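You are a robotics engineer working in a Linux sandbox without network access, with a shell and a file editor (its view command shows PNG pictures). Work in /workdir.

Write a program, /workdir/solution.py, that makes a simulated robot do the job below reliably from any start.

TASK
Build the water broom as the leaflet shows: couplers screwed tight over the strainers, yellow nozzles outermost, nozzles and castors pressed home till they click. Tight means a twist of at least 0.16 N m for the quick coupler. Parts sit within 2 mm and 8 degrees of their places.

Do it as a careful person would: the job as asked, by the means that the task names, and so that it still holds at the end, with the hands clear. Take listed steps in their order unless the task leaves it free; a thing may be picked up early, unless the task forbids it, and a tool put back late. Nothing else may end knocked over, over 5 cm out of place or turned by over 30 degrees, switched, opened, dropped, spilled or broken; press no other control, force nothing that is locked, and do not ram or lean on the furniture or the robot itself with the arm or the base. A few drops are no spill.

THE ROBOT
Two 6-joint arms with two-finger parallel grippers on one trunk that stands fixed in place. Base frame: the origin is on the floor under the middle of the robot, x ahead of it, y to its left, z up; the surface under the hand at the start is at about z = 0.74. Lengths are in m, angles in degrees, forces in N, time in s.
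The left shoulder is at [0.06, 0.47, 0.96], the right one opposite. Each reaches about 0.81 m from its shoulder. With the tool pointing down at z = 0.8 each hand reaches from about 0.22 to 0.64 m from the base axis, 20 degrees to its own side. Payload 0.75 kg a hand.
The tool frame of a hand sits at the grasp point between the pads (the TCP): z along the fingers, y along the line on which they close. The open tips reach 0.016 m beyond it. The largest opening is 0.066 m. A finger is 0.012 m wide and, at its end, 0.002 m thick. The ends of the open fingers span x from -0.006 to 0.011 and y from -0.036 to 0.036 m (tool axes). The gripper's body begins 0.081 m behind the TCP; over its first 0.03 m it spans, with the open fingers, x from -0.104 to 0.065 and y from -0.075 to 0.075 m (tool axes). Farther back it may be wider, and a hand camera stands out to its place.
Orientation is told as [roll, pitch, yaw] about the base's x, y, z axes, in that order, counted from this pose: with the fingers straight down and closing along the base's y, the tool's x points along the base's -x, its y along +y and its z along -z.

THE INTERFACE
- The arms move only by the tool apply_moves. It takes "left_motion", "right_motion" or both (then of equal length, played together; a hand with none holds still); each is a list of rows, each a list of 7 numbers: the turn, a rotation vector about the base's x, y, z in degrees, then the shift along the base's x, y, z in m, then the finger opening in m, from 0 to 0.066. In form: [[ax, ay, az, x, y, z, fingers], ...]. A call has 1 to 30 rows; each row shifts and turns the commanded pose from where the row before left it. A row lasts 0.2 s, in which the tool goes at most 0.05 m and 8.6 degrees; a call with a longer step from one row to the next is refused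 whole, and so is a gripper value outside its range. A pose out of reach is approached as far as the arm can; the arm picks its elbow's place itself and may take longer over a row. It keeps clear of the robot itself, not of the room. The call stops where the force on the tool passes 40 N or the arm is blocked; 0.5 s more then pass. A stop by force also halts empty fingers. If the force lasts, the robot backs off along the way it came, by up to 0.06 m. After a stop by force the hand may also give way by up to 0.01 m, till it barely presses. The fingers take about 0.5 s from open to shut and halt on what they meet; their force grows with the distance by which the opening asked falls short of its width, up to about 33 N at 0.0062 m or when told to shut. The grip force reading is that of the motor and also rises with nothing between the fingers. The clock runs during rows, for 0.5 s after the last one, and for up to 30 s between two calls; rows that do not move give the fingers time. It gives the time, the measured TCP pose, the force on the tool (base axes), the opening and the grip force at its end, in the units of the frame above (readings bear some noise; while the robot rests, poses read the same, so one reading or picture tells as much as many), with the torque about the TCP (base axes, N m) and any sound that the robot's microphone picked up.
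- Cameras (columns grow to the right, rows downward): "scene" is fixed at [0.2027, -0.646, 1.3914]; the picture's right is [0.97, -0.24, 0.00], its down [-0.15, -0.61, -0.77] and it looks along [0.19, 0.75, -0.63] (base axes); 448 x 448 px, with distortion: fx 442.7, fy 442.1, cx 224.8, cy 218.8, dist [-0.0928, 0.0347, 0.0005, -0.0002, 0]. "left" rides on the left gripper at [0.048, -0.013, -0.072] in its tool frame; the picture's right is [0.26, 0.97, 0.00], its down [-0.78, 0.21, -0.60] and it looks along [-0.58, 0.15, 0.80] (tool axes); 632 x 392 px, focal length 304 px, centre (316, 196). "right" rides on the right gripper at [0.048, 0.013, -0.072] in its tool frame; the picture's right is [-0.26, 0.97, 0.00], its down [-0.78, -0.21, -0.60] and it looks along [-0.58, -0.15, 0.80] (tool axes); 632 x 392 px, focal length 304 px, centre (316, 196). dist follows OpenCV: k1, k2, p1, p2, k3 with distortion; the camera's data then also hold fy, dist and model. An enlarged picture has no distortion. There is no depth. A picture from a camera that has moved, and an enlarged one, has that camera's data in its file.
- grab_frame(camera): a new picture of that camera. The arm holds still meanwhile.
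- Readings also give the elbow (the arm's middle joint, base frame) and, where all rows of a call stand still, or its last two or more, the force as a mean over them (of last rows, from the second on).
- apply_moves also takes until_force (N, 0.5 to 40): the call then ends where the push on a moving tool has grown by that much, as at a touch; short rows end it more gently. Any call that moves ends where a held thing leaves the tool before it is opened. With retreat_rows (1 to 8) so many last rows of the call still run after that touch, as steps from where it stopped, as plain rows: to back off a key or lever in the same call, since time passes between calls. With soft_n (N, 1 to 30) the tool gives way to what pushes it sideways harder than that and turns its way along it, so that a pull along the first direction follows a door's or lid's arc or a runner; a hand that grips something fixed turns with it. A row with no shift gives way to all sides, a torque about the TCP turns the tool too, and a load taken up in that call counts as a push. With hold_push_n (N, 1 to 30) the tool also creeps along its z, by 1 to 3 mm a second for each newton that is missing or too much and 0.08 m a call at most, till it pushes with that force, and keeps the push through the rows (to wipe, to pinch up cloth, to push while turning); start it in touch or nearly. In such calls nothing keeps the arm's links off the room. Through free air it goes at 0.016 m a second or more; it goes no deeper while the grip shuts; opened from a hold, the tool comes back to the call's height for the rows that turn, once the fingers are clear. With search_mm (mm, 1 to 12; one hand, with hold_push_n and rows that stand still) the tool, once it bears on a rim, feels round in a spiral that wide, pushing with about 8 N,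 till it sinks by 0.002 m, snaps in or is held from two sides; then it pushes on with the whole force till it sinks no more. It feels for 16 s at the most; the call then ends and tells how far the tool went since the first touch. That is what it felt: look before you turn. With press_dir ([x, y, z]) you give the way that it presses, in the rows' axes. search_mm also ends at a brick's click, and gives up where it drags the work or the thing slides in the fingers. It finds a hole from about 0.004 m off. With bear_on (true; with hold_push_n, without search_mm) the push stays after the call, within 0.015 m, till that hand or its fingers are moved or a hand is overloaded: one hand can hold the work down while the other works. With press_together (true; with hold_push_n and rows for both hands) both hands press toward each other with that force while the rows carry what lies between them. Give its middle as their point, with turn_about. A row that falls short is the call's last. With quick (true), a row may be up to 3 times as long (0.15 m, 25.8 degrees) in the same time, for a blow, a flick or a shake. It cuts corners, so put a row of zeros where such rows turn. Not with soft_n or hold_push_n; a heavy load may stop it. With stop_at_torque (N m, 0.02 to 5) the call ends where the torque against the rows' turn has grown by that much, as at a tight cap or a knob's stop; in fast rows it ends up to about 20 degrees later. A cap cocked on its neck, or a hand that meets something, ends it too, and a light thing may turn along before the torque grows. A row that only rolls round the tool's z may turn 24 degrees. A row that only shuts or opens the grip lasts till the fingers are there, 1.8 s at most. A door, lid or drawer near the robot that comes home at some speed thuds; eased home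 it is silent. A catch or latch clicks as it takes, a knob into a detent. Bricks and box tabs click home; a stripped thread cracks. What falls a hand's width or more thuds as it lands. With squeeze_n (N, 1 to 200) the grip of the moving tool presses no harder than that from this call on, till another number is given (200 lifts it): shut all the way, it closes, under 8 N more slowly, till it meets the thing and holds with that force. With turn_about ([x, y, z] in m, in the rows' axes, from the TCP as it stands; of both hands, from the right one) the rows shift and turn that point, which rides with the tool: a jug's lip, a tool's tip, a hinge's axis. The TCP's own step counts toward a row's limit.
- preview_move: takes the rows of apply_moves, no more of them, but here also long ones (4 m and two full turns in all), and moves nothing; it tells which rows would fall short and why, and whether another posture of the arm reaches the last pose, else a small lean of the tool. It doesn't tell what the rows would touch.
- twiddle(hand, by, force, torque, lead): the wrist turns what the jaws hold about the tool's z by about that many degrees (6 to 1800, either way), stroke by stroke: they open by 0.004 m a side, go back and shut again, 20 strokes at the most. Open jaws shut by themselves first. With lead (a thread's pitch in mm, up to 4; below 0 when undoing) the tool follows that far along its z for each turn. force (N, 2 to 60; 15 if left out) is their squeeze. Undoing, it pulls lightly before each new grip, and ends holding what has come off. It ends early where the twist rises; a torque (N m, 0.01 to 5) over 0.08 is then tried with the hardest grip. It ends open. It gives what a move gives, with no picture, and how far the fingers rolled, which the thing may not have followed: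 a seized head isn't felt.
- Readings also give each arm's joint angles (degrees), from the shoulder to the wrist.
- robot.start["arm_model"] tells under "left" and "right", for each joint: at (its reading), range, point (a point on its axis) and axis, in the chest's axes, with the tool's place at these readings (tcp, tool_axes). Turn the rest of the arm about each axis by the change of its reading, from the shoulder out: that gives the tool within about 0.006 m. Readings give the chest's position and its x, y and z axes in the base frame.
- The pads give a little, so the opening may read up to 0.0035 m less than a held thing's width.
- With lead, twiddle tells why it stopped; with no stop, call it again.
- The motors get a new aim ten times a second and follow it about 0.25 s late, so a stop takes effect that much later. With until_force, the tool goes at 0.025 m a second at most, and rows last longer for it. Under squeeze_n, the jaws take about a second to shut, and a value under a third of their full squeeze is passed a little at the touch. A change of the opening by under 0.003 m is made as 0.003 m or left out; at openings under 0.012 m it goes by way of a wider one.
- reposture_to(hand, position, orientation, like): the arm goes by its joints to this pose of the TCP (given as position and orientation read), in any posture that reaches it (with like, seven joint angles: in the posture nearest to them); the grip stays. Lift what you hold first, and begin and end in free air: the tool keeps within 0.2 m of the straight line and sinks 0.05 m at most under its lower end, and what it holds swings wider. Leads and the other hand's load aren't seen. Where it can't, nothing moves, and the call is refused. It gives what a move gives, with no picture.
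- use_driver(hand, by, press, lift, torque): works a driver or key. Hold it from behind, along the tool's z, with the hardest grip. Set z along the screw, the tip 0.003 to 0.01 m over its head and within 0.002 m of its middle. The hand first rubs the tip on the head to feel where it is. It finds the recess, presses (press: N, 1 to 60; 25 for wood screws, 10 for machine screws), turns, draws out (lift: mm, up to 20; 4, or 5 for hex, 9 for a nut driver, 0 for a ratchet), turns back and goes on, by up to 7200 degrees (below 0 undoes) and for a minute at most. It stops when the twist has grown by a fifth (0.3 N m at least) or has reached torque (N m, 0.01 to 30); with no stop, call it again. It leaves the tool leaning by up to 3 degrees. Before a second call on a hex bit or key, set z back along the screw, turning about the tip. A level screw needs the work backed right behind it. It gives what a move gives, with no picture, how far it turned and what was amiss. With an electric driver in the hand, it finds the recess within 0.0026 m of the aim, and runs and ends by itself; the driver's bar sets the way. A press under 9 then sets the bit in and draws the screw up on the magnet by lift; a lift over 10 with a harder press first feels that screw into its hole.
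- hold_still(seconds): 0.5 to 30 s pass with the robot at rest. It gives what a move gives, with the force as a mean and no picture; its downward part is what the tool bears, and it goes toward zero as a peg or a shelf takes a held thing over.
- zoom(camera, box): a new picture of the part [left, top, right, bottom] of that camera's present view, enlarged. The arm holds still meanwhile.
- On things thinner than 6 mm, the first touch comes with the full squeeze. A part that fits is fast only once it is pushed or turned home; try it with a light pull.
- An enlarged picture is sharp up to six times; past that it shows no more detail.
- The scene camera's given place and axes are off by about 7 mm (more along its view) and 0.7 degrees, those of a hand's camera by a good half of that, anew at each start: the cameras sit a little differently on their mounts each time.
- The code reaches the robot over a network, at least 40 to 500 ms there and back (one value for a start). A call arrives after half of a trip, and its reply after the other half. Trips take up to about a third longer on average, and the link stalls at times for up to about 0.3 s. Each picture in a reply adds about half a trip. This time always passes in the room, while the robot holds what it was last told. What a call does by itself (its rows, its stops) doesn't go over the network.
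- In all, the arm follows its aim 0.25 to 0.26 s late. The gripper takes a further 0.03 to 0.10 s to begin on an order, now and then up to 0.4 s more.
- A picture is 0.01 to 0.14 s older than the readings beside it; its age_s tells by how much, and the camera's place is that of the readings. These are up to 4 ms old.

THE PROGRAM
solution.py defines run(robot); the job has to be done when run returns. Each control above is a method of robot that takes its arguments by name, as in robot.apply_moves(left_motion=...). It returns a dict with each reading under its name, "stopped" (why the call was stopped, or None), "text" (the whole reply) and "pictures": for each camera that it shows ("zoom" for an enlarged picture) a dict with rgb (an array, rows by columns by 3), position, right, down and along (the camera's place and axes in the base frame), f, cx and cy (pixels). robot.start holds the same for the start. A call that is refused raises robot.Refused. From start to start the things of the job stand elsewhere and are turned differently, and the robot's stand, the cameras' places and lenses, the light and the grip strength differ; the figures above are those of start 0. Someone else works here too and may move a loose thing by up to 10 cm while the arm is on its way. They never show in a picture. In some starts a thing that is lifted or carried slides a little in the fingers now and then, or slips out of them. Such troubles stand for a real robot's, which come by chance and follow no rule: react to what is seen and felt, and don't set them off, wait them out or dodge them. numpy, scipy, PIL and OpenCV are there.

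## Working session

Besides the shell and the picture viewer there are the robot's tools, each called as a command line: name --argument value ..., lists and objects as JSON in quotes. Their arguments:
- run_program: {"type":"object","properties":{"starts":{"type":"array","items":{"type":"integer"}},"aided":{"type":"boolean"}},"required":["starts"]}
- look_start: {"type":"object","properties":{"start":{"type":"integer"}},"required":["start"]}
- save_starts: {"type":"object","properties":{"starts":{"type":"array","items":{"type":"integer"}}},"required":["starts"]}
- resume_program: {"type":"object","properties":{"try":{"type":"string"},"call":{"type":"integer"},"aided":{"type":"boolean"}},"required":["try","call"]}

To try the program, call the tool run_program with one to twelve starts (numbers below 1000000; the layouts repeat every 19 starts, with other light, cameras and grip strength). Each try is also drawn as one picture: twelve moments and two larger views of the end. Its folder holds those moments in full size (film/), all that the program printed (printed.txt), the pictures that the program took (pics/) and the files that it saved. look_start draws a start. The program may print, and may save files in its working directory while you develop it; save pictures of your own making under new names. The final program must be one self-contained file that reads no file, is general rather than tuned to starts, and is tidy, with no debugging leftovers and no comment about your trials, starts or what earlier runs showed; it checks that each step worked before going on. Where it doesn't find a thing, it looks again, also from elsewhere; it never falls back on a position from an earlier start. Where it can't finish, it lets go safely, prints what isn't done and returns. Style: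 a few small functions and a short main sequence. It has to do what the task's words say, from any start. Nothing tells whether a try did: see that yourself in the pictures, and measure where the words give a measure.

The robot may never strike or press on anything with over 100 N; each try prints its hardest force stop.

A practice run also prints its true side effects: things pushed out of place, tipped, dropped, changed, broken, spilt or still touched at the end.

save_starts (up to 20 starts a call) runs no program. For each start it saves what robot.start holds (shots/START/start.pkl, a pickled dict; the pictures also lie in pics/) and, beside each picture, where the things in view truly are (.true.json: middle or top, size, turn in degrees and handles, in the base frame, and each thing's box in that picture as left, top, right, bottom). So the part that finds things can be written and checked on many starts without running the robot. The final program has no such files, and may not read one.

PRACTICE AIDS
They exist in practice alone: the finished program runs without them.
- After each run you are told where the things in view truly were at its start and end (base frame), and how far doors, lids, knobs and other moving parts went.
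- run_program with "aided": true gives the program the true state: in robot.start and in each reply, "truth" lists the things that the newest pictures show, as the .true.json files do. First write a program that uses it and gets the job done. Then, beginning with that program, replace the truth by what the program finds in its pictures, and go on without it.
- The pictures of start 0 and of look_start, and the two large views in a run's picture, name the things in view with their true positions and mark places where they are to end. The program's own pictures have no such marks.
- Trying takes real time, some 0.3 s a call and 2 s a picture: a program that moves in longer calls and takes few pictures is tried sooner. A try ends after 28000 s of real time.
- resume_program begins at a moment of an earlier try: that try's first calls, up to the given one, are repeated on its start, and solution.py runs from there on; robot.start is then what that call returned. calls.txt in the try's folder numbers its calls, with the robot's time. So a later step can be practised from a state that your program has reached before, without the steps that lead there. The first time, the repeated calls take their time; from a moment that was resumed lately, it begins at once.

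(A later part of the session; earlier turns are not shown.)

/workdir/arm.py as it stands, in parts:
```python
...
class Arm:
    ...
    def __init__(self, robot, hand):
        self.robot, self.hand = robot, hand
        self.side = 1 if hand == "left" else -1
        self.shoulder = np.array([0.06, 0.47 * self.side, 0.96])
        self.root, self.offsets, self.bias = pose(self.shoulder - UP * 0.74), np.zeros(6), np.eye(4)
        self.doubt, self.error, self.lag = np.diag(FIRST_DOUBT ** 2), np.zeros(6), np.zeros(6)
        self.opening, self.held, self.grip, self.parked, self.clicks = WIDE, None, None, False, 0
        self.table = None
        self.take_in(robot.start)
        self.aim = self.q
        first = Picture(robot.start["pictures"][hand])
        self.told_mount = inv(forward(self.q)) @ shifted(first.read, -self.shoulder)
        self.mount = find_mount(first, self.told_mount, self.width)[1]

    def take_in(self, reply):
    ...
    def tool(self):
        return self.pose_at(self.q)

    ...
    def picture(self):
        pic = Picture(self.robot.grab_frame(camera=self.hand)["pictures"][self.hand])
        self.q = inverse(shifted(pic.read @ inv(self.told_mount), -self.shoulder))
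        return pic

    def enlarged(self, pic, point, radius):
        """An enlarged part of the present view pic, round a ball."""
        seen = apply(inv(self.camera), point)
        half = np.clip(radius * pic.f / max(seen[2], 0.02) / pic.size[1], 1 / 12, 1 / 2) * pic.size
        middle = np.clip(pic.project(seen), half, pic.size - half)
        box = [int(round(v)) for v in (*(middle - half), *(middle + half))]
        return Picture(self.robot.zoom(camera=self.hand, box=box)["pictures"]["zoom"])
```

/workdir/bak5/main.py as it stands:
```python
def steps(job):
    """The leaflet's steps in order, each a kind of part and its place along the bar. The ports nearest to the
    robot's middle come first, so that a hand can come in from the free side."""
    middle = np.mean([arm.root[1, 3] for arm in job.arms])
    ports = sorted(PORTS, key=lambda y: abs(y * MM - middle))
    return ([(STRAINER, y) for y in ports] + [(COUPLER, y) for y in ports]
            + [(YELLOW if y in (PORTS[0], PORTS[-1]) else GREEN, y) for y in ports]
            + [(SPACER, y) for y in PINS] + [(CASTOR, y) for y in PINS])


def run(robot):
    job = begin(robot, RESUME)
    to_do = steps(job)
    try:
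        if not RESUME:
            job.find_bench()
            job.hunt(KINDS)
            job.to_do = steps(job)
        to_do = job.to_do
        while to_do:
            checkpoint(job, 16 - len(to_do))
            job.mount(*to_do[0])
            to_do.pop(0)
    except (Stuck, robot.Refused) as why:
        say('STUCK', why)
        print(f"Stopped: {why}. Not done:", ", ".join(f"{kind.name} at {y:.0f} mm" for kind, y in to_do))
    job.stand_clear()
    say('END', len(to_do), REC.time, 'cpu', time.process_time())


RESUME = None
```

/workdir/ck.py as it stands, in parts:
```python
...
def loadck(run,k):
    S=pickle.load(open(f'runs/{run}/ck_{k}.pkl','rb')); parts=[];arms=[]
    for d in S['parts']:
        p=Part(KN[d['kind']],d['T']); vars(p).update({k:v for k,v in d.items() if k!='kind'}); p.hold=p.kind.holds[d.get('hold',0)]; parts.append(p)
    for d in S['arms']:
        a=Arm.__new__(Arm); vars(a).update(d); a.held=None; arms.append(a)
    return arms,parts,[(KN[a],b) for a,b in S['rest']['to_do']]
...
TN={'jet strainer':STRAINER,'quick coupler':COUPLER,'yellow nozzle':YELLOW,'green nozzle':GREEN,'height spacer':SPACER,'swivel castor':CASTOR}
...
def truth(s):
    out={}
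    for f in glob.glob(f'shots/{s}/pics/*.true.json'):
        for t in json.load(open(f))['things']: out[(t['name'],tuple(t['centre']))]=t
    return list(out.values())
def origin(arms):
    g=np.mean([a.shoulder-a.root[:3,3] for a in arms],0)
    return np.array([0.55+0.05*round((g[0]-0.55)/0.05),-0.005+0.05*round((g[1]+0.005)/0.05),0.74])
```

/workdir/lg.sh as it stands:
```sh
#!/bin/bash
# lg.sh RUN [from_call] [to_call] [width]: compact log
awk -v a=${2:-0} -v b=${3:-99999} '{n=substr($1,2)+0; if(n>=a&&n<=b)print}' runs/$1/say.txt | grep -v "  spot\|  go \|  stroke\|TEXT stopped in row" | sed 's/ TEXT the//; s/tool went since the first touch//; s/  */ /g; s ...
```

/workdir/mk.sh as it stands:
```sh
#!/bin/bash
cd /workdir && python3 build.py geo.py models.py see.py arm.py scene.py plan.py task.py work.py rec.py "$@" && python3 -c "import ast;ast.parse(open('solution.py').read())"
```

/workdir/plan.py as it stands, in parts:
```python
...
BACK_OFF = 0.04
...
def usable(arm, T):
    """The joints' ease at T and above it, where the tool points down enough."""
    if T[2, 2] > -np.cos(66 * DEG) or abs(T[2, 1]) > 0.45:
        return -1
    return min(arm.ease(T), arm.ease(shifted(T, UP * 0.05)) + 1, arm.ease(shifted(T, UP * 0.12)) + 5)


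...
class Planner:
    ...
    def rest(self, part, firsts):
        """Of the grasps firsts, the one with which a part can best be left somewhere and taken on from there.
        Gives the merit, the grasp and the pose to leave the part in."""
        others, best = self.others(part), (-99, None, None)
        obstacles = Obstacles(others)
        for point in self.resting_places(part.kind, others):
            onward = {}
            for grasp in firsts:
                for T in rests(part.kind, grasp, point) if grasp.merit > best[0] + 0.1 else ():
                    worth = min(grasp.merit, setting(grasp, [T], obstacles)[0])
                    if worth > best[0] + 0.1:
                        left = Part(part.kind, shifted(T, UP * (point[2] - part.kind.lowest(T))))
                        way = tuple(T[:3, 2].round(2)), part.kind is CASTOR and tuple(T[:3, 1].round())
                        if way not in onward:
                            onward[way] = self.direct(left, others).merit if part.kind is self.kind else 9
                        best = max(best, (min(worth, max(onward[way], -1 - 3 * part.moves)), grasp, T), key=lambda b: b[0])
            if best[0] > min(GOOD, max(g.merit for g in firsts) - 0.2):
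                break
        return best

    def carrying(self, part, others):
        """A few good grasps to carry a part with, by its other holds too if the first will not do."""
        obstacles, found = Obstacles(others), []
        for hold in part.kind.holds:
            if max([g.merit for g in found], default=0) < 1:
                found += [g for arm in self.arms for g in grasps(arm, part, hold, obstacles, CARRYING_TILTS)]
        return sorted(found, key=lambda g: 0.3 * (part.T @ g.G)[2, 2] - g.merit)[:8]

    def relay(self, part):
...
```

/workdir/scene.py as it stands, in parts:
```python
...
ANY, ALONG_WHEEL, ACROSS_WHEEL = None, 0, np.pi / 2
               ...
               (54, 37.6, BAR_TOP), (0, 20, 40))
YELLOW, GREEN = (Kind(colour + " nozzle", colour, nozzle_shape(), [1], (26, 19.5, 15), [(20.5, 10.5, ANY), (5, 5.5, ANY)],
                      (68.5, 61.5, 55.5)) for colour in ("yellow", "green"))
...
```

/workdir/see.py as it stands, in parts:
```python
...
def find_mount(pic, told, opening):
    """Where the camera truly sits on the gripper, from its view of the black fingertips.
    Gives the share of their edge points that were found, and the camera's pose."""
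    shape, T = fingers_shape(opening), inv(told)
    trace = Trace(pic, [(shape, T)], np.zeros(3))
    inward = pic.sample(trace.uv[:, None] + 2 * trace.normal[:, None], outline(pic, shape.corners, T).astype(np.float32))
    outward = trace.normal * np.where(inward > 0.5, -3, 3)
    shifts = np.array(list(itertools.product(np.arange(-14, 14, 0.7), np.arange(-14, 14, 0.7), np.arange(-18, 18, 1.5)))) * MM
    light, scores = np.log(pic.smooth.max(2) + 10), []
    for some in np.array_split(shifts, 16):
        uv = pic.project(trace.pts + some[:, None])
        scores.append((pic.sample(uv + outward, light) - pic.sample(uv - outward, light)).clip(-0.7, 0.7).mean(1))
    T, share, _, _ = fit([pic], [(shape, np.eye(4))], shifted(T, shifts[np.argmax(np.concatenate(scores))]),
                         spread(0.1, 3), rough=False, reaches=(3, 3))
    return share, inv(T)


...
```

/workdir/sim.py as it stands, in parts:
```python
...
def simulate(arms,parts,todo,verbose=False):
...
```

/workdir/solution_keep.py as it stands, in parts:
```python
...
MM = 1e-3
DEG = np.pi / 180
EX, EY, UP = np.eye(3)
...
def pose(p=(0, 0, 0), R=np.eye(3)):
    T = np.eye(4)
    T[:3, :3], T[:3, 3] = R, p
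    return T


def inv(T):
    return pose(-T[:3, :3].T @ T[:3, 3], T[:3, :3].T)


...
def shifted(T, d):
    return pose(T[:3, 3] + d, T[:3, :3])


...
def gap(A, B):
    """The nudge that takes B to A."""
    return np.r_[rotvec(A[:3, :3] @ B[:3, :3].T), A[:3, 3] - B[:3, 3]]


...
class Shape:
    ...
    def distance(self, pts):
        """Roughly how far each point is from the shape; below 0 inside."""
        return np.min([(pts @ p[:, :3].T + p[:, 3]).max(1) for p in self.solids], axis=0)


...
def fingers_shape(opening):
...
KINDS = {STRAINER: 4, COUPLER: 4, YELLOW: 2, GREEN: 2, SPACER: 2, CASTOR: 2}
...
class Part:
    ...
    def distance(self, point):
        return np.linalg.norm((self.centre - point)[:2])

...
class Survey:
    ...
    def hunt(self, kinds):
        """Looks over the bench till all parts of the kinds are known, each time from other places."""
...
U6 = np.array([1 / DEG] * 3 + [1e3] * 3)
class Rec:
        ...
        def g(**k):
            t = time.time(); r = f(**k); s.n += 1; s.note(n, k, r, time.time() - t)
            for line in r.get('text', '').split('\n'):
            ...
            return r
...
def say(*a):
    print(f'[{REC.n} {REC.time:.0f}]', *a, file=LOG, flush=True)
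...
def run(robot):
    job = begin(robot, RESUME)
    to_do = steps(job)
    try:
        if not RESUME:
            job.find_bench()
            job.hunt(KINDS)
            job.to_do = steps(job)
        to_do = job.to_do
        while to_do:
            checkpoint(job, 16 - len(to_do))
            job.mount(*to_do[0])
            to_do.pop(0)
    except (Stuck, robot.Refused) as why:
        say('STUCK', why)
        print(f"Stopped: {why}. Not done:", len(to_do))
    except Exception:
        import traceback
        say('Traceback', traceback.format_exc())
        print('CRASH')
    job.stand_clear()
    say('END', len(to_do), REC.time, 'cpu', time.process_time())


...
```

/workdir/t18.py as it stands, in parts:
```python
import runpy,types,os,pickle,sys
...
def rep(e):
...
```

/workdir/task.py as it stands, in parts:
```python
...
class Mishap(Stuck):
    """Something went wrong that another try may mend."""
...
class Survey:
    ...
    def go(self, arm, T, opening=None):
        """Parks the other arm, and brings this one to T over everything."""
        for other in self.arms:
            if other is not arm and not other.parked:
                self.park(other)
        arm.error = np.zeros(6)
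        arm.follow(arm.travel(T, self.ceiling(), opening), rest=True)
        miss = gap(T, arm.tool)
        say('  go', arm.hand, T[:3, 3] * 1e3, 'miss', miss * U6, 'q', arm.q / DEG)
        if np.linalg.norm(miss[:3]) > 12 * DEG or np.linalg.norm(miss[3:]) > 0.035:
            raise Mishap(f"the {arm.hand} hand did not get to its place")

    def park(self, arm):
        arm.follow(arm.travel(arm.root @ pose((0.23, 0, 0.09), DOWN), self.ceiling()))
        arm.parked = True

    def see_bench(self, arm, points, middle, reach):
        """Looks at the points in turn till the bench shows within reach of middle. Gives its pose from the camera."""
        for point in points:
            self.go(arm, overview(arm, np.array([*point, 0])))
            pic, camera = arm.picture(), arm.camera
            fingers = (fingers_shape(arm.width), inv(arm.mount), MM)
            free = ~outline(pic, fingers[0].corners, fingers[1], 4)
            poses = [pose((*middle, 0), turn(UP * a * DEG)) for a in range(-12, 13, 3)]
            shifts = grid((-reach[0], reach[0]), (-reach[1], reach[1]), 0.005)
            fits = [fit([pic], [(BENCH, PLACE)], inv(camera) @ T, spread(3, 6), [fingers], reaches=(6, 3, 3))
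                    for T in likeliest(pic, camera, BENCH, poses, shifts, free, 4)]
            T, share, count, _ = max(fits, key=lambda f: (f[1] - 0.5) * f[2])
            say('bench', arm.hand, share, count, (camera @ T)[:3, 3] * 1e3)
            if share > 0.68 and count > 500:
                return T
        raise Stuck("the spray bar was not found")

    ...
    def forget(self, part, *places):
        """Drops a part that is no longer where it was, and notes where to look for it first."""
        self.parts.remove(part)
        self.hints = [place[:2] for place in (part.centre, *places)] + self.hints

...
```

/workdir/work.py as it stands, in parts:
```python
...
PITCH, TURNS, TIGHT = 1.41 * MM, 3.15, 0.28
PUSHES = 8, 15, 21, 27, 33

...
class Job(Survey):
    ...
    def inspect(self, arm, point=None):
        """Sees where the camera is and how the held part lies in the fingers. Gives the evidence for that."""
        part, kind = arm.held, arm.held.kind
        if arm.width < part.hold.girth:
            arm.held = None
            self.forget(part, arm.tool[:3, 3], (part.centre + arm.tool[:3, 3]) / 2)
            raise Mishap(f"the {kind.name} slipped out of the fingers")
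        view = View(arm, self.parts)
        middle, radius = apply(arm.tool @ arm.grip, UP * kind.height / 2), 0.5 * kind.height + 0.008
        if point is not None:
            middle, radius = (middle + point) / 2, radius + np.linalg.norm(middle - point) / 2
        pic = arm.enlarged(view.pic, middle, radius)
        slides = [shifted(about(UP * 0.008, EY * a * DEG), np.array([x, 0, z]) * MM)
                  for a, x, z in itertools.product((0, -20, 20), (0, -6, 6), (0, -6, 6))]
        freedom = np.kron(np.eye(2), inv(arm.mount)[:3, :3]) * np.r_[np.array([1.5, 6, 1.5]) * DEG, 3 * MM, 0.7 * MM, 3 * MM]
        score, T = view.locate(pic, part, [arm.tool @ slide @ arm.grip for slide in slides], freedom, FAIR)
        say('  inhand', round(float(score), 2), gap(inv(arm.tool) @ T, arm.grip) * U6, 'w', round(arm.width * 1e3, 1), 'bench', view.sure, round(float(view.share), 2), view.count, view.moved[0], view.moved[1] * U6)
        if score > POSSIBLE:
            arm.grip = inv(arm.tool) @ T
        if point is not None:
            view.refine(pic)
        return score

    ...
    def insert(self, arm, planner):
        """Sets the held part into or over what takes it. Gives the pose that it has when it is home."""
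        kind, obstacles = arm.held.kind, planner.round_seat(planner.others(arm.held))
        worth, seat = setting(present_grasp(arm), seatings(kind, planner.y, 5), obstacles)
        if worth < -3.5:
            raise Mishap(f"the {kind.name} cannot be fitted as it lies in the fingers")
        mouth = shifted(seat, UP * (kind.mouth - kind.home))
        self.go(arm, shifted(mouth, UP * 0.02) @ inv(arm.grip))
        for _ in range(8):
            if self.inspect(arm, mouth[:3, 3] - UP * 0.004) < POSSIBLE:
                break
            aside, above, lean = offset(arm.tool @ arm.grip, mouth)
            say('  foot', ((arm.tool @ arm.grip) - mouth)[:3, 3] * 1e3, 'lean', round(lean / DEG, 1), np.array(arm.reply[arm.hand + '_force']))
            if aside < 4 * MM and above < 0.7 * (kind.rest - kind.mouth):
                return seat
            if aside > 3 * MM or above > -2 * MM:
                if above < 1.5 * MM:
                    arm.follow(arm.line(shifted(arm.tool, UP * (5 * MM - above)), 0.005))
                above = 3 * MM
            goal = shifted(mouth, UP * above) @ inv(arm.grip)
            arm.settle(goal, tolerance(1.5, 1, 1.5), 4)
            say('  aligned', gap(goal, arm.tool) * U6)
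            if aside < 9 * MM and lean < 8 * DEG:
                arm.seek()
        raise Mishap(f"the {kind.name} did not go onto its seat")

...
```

```bash
cd /workdir && python3 - <<'E'
import re
def sub(f,a,b,n=1):
    s=open(f).read(); assert s.count(a)>=1,(f,a); open(f,'w').write(s.replace(a,b) if n==0 else s.replace(a,b,n))
sub('arm.py','''        self.mount = find_mount(first, self.told_mount, self.width)[1]
''','''        self.mount_share, self.mount = find_mount(first, self.told_mount, self.width)
''')
sub('arm.py','''    def enlarged(self, pic, point, radius):''','''    def check_mount(self, pic):
        """Takes the camera's place on the gripper from this picture if it shows the fingertips better."""
        found = find_mount(pic, self.told_mount, self.width)
        self.mount_share, self.mount = max((self.mount_share, self.mount), found, key=lambda f: f[0])

    def enlarged(self, pic, point, radius):''')
sub('task.py','''            pic, camera = arm.picture(), arm.camera
            fingers = (fingers_shape(arm.width), inv(arm.mount), MM)
''','''            pic = arm.picture()
            before = arm.mount
            arm.check_mount(pic)
            say('mount', arm.hand, arm.mount_share, gap(arm.mount, arm.told_mount) * U6, gap(arm.mount, before) * U6)
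            camera, fingers = arm.camera, (fingers_shape(arm.width), inv(arm.mount), MM)
''')
sub('see.py','''    shifts = np.array(list(itertools.product(np.arange(-14, 14, 0.7), np.arange(-14, 14, 0.7), np.arange(-18, 18, 1.5)))) * MM
''','''    across = np.arange(-14, 14, 0.7)
    shifts = np.array(list(itertools.product(across, across, np.arange(-22, 22, 1.5)))) * MM
''')
sub('plan.py','''    """The joints' ease at T and above it, where the tool points down enough."""
    if T[2, 2] > -np.cos(66 * DEG) or abs(T[2, 1]) > 0.45:
        return -1
    return min(arm.ease(T), arm.ease(shifted(T, UP * 0.05)) + 1, arm.ease(shifted(T, UP * 0.12)) + 5)
''','''    """The arm's ease at T and on the way to it, where the tool points down enough."""
    if T[2, 2] > -np.cos(66 * DEG) or abs(T[2, 1]) > 0.45:
        return -1
    hover, ease = T @ pose(-UP * BACK_OFF), 99
    for P, rise, grace in ((T, 0, 0), (hover, 0, 0), (T, 0.05, 1), (hover, 0.05, 3), (T, 0.12, 5)):
        if ease > 0:
            ease = min(ease, arm.ease(shifted(P, UP * rise)) + grace)
    return ease
''')
sub('plan.py','''        return sorted(found, key=lambda g: 0.3 * (part.T @ g.G)[2, 2] - g.merit)[:8]
''','''        found.sort(key=lambda g: 0.3 * (part.T @ g.G)[2, 2] - g.merit)
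        return found[:6] + [g for g in found[6:] if g.merit > found[0].merit - 2]
''')
sub('plan.py','''                        best = max(best, (min(worth, max(onward[way], -1 - 3 * part.moves)), grasp, T), key=lambda b: b[0])
''','''                        anyhow = -1 - 2 * part.moves - abs(T[0, 2])
                        best = max(best, (min(worth, max(onward[way], anyhow)), grasp, T), key=lambda b: b[0])
''')
sub('scene.py','(5, 5.5, ANY)]','(3, 5.5, ANY)]')
sub('work.py','if aside < 4 * MM and above < 0.7','if aside < 8 * MM and above < 0.7')
sub('work.py','''        if arm.width < part.hold.girth:
            arm.held = None
            self.forget(part, arm.tool[:3, 3], (part.centre + arm.tool[:3, 3]) / 2)
            raise Mishap(f"the {kind.name} slipped out of the fingers")
        view''','''        self.check_hold(arm)
        view''')
sub('task.py','''        miss = gap(T, arm.tool)
''','''        self.check_hold(arm)
        miss = gap(T, arm.tool)
''')
sub('task.py','''    def park(self, arm):''','''    def check_hold(self, arm):
        part = arm.held
        if part and arm.width < part.hold.girth:
            arm.held = None
            self.forget(part, arm.tool[:3, 3], part.centre)
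            raise Mishap(f"the {part.kind.name} slipped out of the fingers")

    def park(self, arm):''')
sub('task.py','''        self.hints = [place[:2] for place in (part.centre, *places)] + self.hints''','''        self.hints = [place[:2] for place in places or [part.centre]] + self.hints''')
E
grep -n "left the tool\|leaves the tool" -r runs/031_*/say.txt | head; export OMP_NUM_THREADS=1 OPENBLAS_NUM_THREADS=1; (python3 sim.py 0,2,4,6,8,10,12,14,16,18 > r1.txt 2>&1 &) ; python3 sim.py 1,3,5,7,9,11,13,15,17 > r4.txt 2>&1; cat r1.txt r4.txt | cut -c1-300
```

```text
runs/031_start44/say.txt:60:[80 169]    TEXT stopped in row 10 (right hand): the held thing left the tool; the commanded pose is now the measured one
runs/031_start44/say.txt:494:[515 1219]    TEXT stopped in row 4 (right hand): the held thing left the tool; the commanded pose is now the measured one
runs/031_start46/say.txt:91:[116 246]    TEXT stopped in row 4 (left hand): the held thing left the tool; the commanded pose is now the measured one
runs/031_start47/say.txt:276:[467 1223]    TEXT stopped in row 6 (left hand): the held thing left the tool; the commanded pose is now the measured one
runs/031_start55/say.txt:248:[433 1022]    TEXT stopped in row 17 (left hand): the held thing left the tool; the commanded pose is now the measured one
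runs/031_start56/say.txt:47:[63 149]    TEXT stopped in row 10 (left hand): the held thing left the tool; the commanded pose is now the measured one
0 | moves | 19 | t | 25 | tmax | 7
2 | moves | 19 | t | 33 | tmax | 7
4 | moves | 20 | t | 19 | tmax | 2 | relay cast -0.7/-0.7 g19
6 | moves | 23 | t | 22 | tmax | 3 | relay coup 2.8/2.9 g18 | relay coup 1.4/1.4 g14 | relay yell 0.6/0.6 g13 | relay cast 1.4/1.4 g19
8 | moves | 23 | t | 44 | tmax | 4 | relay coup 2.3/2.3 g18 | relay gree 2.2/2.2 g6 | gree28:-1.1/-1.0/3.3 | relay yell 1.1/1.1 g6
10 | moves | 26 | t | 48 | tmax | 4 | relay coup 2.9/2.9 g18 | relay coup 1.5/1.5 g14 | relay gree 2.3/2.4 g6 | relay yell 2.3/2.4 g6 | relay gree 2.2/2.2 g6
12 | moves | 24 | t | 86 | tmax | 20 | relay stra -1.0/2.1 g7 | relay gree 1.2/1.2 g13
1 | moves | 20 | t | 26 | tmax | 4 | NO yellow nozzle
3 | moves | 20 | t | 19 | tmax | 2 | relay yell 1.0/1.0 g13
5 | moves | 23 | t | 38 | tmax | 5
7 | moves | 22 | t | 35 | tmax | 5 | relay coup 2.3/2.9 g18 | relay coup 1.0/1.0 g18 | relay yell -0.6/-0.6 g10
9 | moves | 21 | t | 34 | tmax | 6 | relay gree 1.1/1.1 g6 | relay yell 0.0/0.0 g13
11 | moves | 21 | t | 54 | tmax | 12 | relay yell -4.6/-4.6 g13
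13 | moves | 20 | t | 26 | tmax | 4 | relay cast 0.7/0.7 g19
15 | moves | 22 | t | 24 | tmax | 4 | relay coup 2.9/2.9 g14 | relay gree -0.2/-0.2 g10
17 | moves | 19 | t | 32 | tmax | 8 | relay coup -0.7/-0.7 g14
```

```bash
cd /workdir && export OMP_NUM_THREADS=1 OPENBLAS_NUM_THREADS=1; sleep 60; tail -3 r1.txt | cut -c1-200; ls runs/031_start48/ck_* | tr '\n' ' '; grep "move castor\|put down castor" runs/031_start48/say.txt | cut -c1-160 | head -8; cat > t26.py <<'E'
from sim import *
arms,parts,todo=loadck(sys.argv[1],int(sys.argv[2]))
for a in arms: a.error=np.zeros(6)
print(simulate(arms,parts,todo,True))
E
python3 t26.py 031_start48 14; ./lg.sh 031_start48 | grep -n "move green\|move yellow\|push" | cut -c1-150 | head -40
```

```text
14 | moves | 20 | t | 28 | tmax | 4
16 | moves | 22 | t | 34 | tmax | 5 | relay coup 2.9/2.9 g18 | relay coup 1.7/1.7 g18
18 | moves | 20 | t | 21 | tmax | 2 | NO yellow nozzle | relay cast 0.0/0.0 g19
runs/031_start48/ck_0.pkl runs/031_start48/ck_1.pkl runs/031_start48/ck_10.pkl runs/031_start48/ck_11.pkl runs/031_start48/ck_12.pkl runs/031_start48/ck_13.pkl runs/031_start48/ck_14.pkl runs/031_start48/ck_15.pkl runs/031_start48/ck_2.pkl runs/031_start48/ck_3.pkl runs/031_start48/ck_4.pkl runs/031_start48/ck_5.pkl runs/031_start48/ck_6.pkl runs/031_start48/ck_7.pkl runs/031_start48/ck_8.pkl runs/031_start48/ck_9.pkl [750 1722] move castor [-234.4  163.1   12.2] [ 0.1  1.  -0. ] left tilt 90 direct False merit 2.69
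[761 1744] put down castor [-235.    -7.    13.6] [-0. -1.  0.] 2.71
[769 1762] move castor [-236.   -41.6   15.7] [-0. -1. -0.] right tilt 52 direct True merit 3.17
[797 1822] move castor [ -80.5 -232.9   14.5] [0.9 0.4 0.1] right tilt 135 direct False merit -1
[806 1836] put down castor [-235.  -73.   16.] [0. 1. 0.] -1
[812 1851] move castor [-233.   -37.    17.8] [0. 1. 0.] left tilt 90 direct False merit -4
[822 1872] put down castor [-268.  -40.   16.] [1. 0. 0.] -4
[829 1888] move castor [-233.5  -40.4   18.5] [1. 0. 0.] left tilt -90 direct False merit -7
castor -150 castor [-234.4  163.1   12.2] [ 0.1  1.  -0. ] left 90 girth 0.0109 direct False 2.69 2.69 1.2
castor -150 castor [-235.   -40.5   12.4] [-0. -1.  0.] right 52 girth 0.0109 direct True 2.71 2.58 0.1
castor 150 castor [ -80.5 -232.9   14.5] [0.9 0.4 0.1] right 135 girth 0.0109 direct False -1.0 1.2 1.0
castor 150 castor [-235.   -39.5   16.1] [0. 1. 0.] left 45 girth 0.0109 direct False 2.03 3.0 2.6
castor 150 castor [-235.   140.    33.5] [0. 0. 1.] left 40 girth 0.0109 direct True 2.03 1.96 0.3
(5, 2.551565170288086, ['relay cast -1.0/1.2 g11'])
183:[526 1275] move green nozzle [-55.9 183.4 10.6] [0.2 1. -0.] left tilt 90 direct False merit 2.3
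191:[543 1311] move green nozzle [-234.1 -32.4 10.4] [0. -1. 0.] right tilt 46 direct True merit 2.3
202:[564 1356] push 8 [-2.3 -1.7 6.1] [-0. 0. -0.3 -1.4 -0.4 5.5] None
203:[565 1357] push 15 [0.4 2.7 11.8] [-0.4 0.4 -0.1 -1.4 -0.7 4.3] None
204:[566 1358] push 21 [5.5 7.2 13.8] [-0.7 0.5 -0. -2.4 -1.3 1.7] None
205:[567 1359] push 27 [8.2 11.9 16.8] [-0.8 0.7 -0.1 -2.8 -1.7 0.7] None
207:[568 1361] push 33 [9.5 12.2 19.8] [-1.3 1.6 -0.3 -6. -2.8 -2.6] snap
210:[572 1365] move yellow nozzle [-249.7 233.1 10.5] [-0.3 -0.9 0.] left tilt 62 direct True merit 1.04
221:[595 1420] push 8 [-2. 1.8 7.6] [-0.3 0.1 -0.3 -0.1 0.3 5.4] None
222:[596 1422] push 15 [1.1 -0.4 11.3] [-0.5 0.4 -0.4 -0.2 0.7 4.] None
224:[597 1423] push 21 [4.2 -5.5 11.7] [-0.5 1. -0.2 -1.4 1.1 -0.3] snap
227:[601 1427] move green nozzle [-55.3 -12.8 10.5] [0.6 -0.8 -0.] left tilt 110 direct False merit 2.16
235:[616 1458] move green nozzle [-238.5 -45.6 11.7] [0.5 0.9 -0.] left tilt 52 direct True merit 2.34
246:[635 1499] push 8 [1.6 -1.2 7.7] [-0.1 -0.1 -0.3 -0.2 0.1 5.4] None
247:[636 1500] push 15 [3.6 -1.1 12.2] [-0.6 0.3 0.1 -0.4 0.3 3.9] None
248:[637 1502] push 21 [5. -3.7 15.1] [-0.7 0.4 0.2 -0.3 0.3 3.4] None
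250:[638 1503] push 27 [5.8 -3.2 16.7] [-0.6 0.9 0. -1.4 0.5 -0.5] snap
253:[642 1507] move yellow nozzle [-156.9 11.7 10.6] [-0.6 0.8 -0.] left tilt -90 direct False merit 2.26
258:[650 1526] move yellow nozzle [-157.1 12. 10.9] [-0.6 0.8 0.] left tilt -90 direct False merit 1.47
266:[666 1553] move yellow nozzle [-234.7 -45.7 11.2] [0.5 0.9 -0.] left tilt 52 direct True merit 2.26
277:[686 1601] push 8 [1.8 -1.1 8.4] [0.3 -0.4 0. 0.6 0.2 5.] None
278:[687 1602] push 15 [1.4 -1.9 12.2] [0.5 -0.8 -0.1 0.4 0.1 4.] None
280:[688 1604] push 21 [2.9 -3.6 14.] [0.9 -0.7 0.1 0.2 0.8 -0.2] snap
336:[790 1814] push 8 [-2.1 -2. 9.3] [0.2 0.4 0.5 -0.2 0.6 1.4] None
337:[791 1815] push 15 [1.9 1.3 11.3] [0.6 0.7 0.1 -0.3 0.3 1.] None
338:[792 1816] push 21 [3.6 3.7 15.5] [0.6 0.7 0.1 -0.3 0.2 1.1] None
340:[793 1818] push 27 [5.6 6.5 18.] [0.7 0.7 0.2 -0.6 -0.1 0.2] snap
```

```bash
cd /workdir && export OMP_NUM_THREADS=1 OPENBLAS_NUM_THREADS=1; sed -i 's/PUSHES = 8, 15, 21, 27, 33/PUSHES = 8, 15, 21, 27, 33, 39/' work.py; cat > t27.py <<'E'
from ck import *
for run,s in [(a.split(':')[0],int(a.split(':')[1])) for a in sys.argv[1:]]:
    arms,parts,todo=loadck(run,0); o=origin(arms)
    print(run,len(parts))
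    for t in truth(s):
        if t['name'] in TN:
            c=np.array(t['centre'])-o
            p=min([p for p in parts if p.kind is TN[t['name']]],key=lambda p:p.distance(c))
            if p.distance(c)>0.012 or p.score<0.8: print('  ',t['name'],c*1e3,round(p.distance(c)*1e3),round(p.score,2))
E
python3 t27.py 029_start18:18 031_start56:18 027_start1:1; ./mk.sh main.py; python3 t18.py 031_start42 2>&1 | tail -3; head -12 /tmp/replay/say.txt | cut -c1-150
```

```text
029_start18 15
   yellow nozzle [-196. -292.   10.] 193 1.04
031_start56 15
   green nozzle [-263.   -9.   10.] 250 0.95
027_start1 15
   yellow nozzle [-261.  161.   10.] 392 1.02
CRASH
[2 6]   go left [428.4 100.9 238.1] miss [-0.  -1.6 -0.3  2.2 -4.8 12.7] q [-44.4  46.1  45.2  -1.1  89.8  -3.1]
[3 6] mount left 0.975224 [ 0.  -0.  -0.  -1.2  4.1  4.2] [0. 0. 0. 0. 0. 0.]
[3 6] bench left 0.9139601 1006 [563.7  -4.8   6.8]
[5 6]   spot blue [-249.4  -55.8    0. ] 1.1 ('strainer', array([-248.1,  -53. ,   12.1]), array([ 0.1, -0. , 10. ]))
[6 6]   spot blue [-73.6 241.2   0. ] 1.17 ('strainer', array([-74.7, 240.1,  10.5]), array([ 0.1,  0.1, 10. ]))
[7 6]   spot blue [-47.3  23.2   0. ] 1.14 ('strainer', array([-49. ,  24.7,   9.4]), array([ 0.1, -0. , 10. ]))
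[8 6]   spot red [-54.7 102.7   0. ] 1.17 ('spacer', array([-52.6, 102.3,   4.8]), array([-0.1,  0.1, 10. ]))
[9 6]   spot green [-195.5   15.5    0. ] 0.99 ('green nozzle', array([-200.5,   21.2,   10.2]), array([ 6.1, -8. , -0.1]))
[10 6]   spot brass [-71.7 154.4   0. ] 0.99 ('coupler', array([-62. , 153.5,   8. ]), array([ 9.9, -1.5,  0.3]))
[12 23]   go right [-105.8 -118.8  231.3] miss [ 1.  -1.2 -0.3  5.4  3.8  2.7] q [41.1 47.8 41.7  0.  92.1  0.5]
[13 23] mount right 0.9913294 [ 0.   0.  -0.   4.8  1.7 -3. ] [0. 0. 0. 0. 0. 0.]
[13 23] bench right 0.9060392 880 [-16.5   2.3   6.5]
```

```bash
cd /workdir && python3 - <<'E'
s=open('main.py').read()
s=s.replace("            job.hunt(KINDS)\n","            for _ in range(2):\n                job.hunt(KINDS)\n")
open('main.py','w').write(s)
E
./mk.sh main.py; rm -f solution_keep.py; df -h /workdir | tail -1; du -sh runs
```

```text
/dev/vda        252G  5.2G   77G   7% /
2.9G	runs
```

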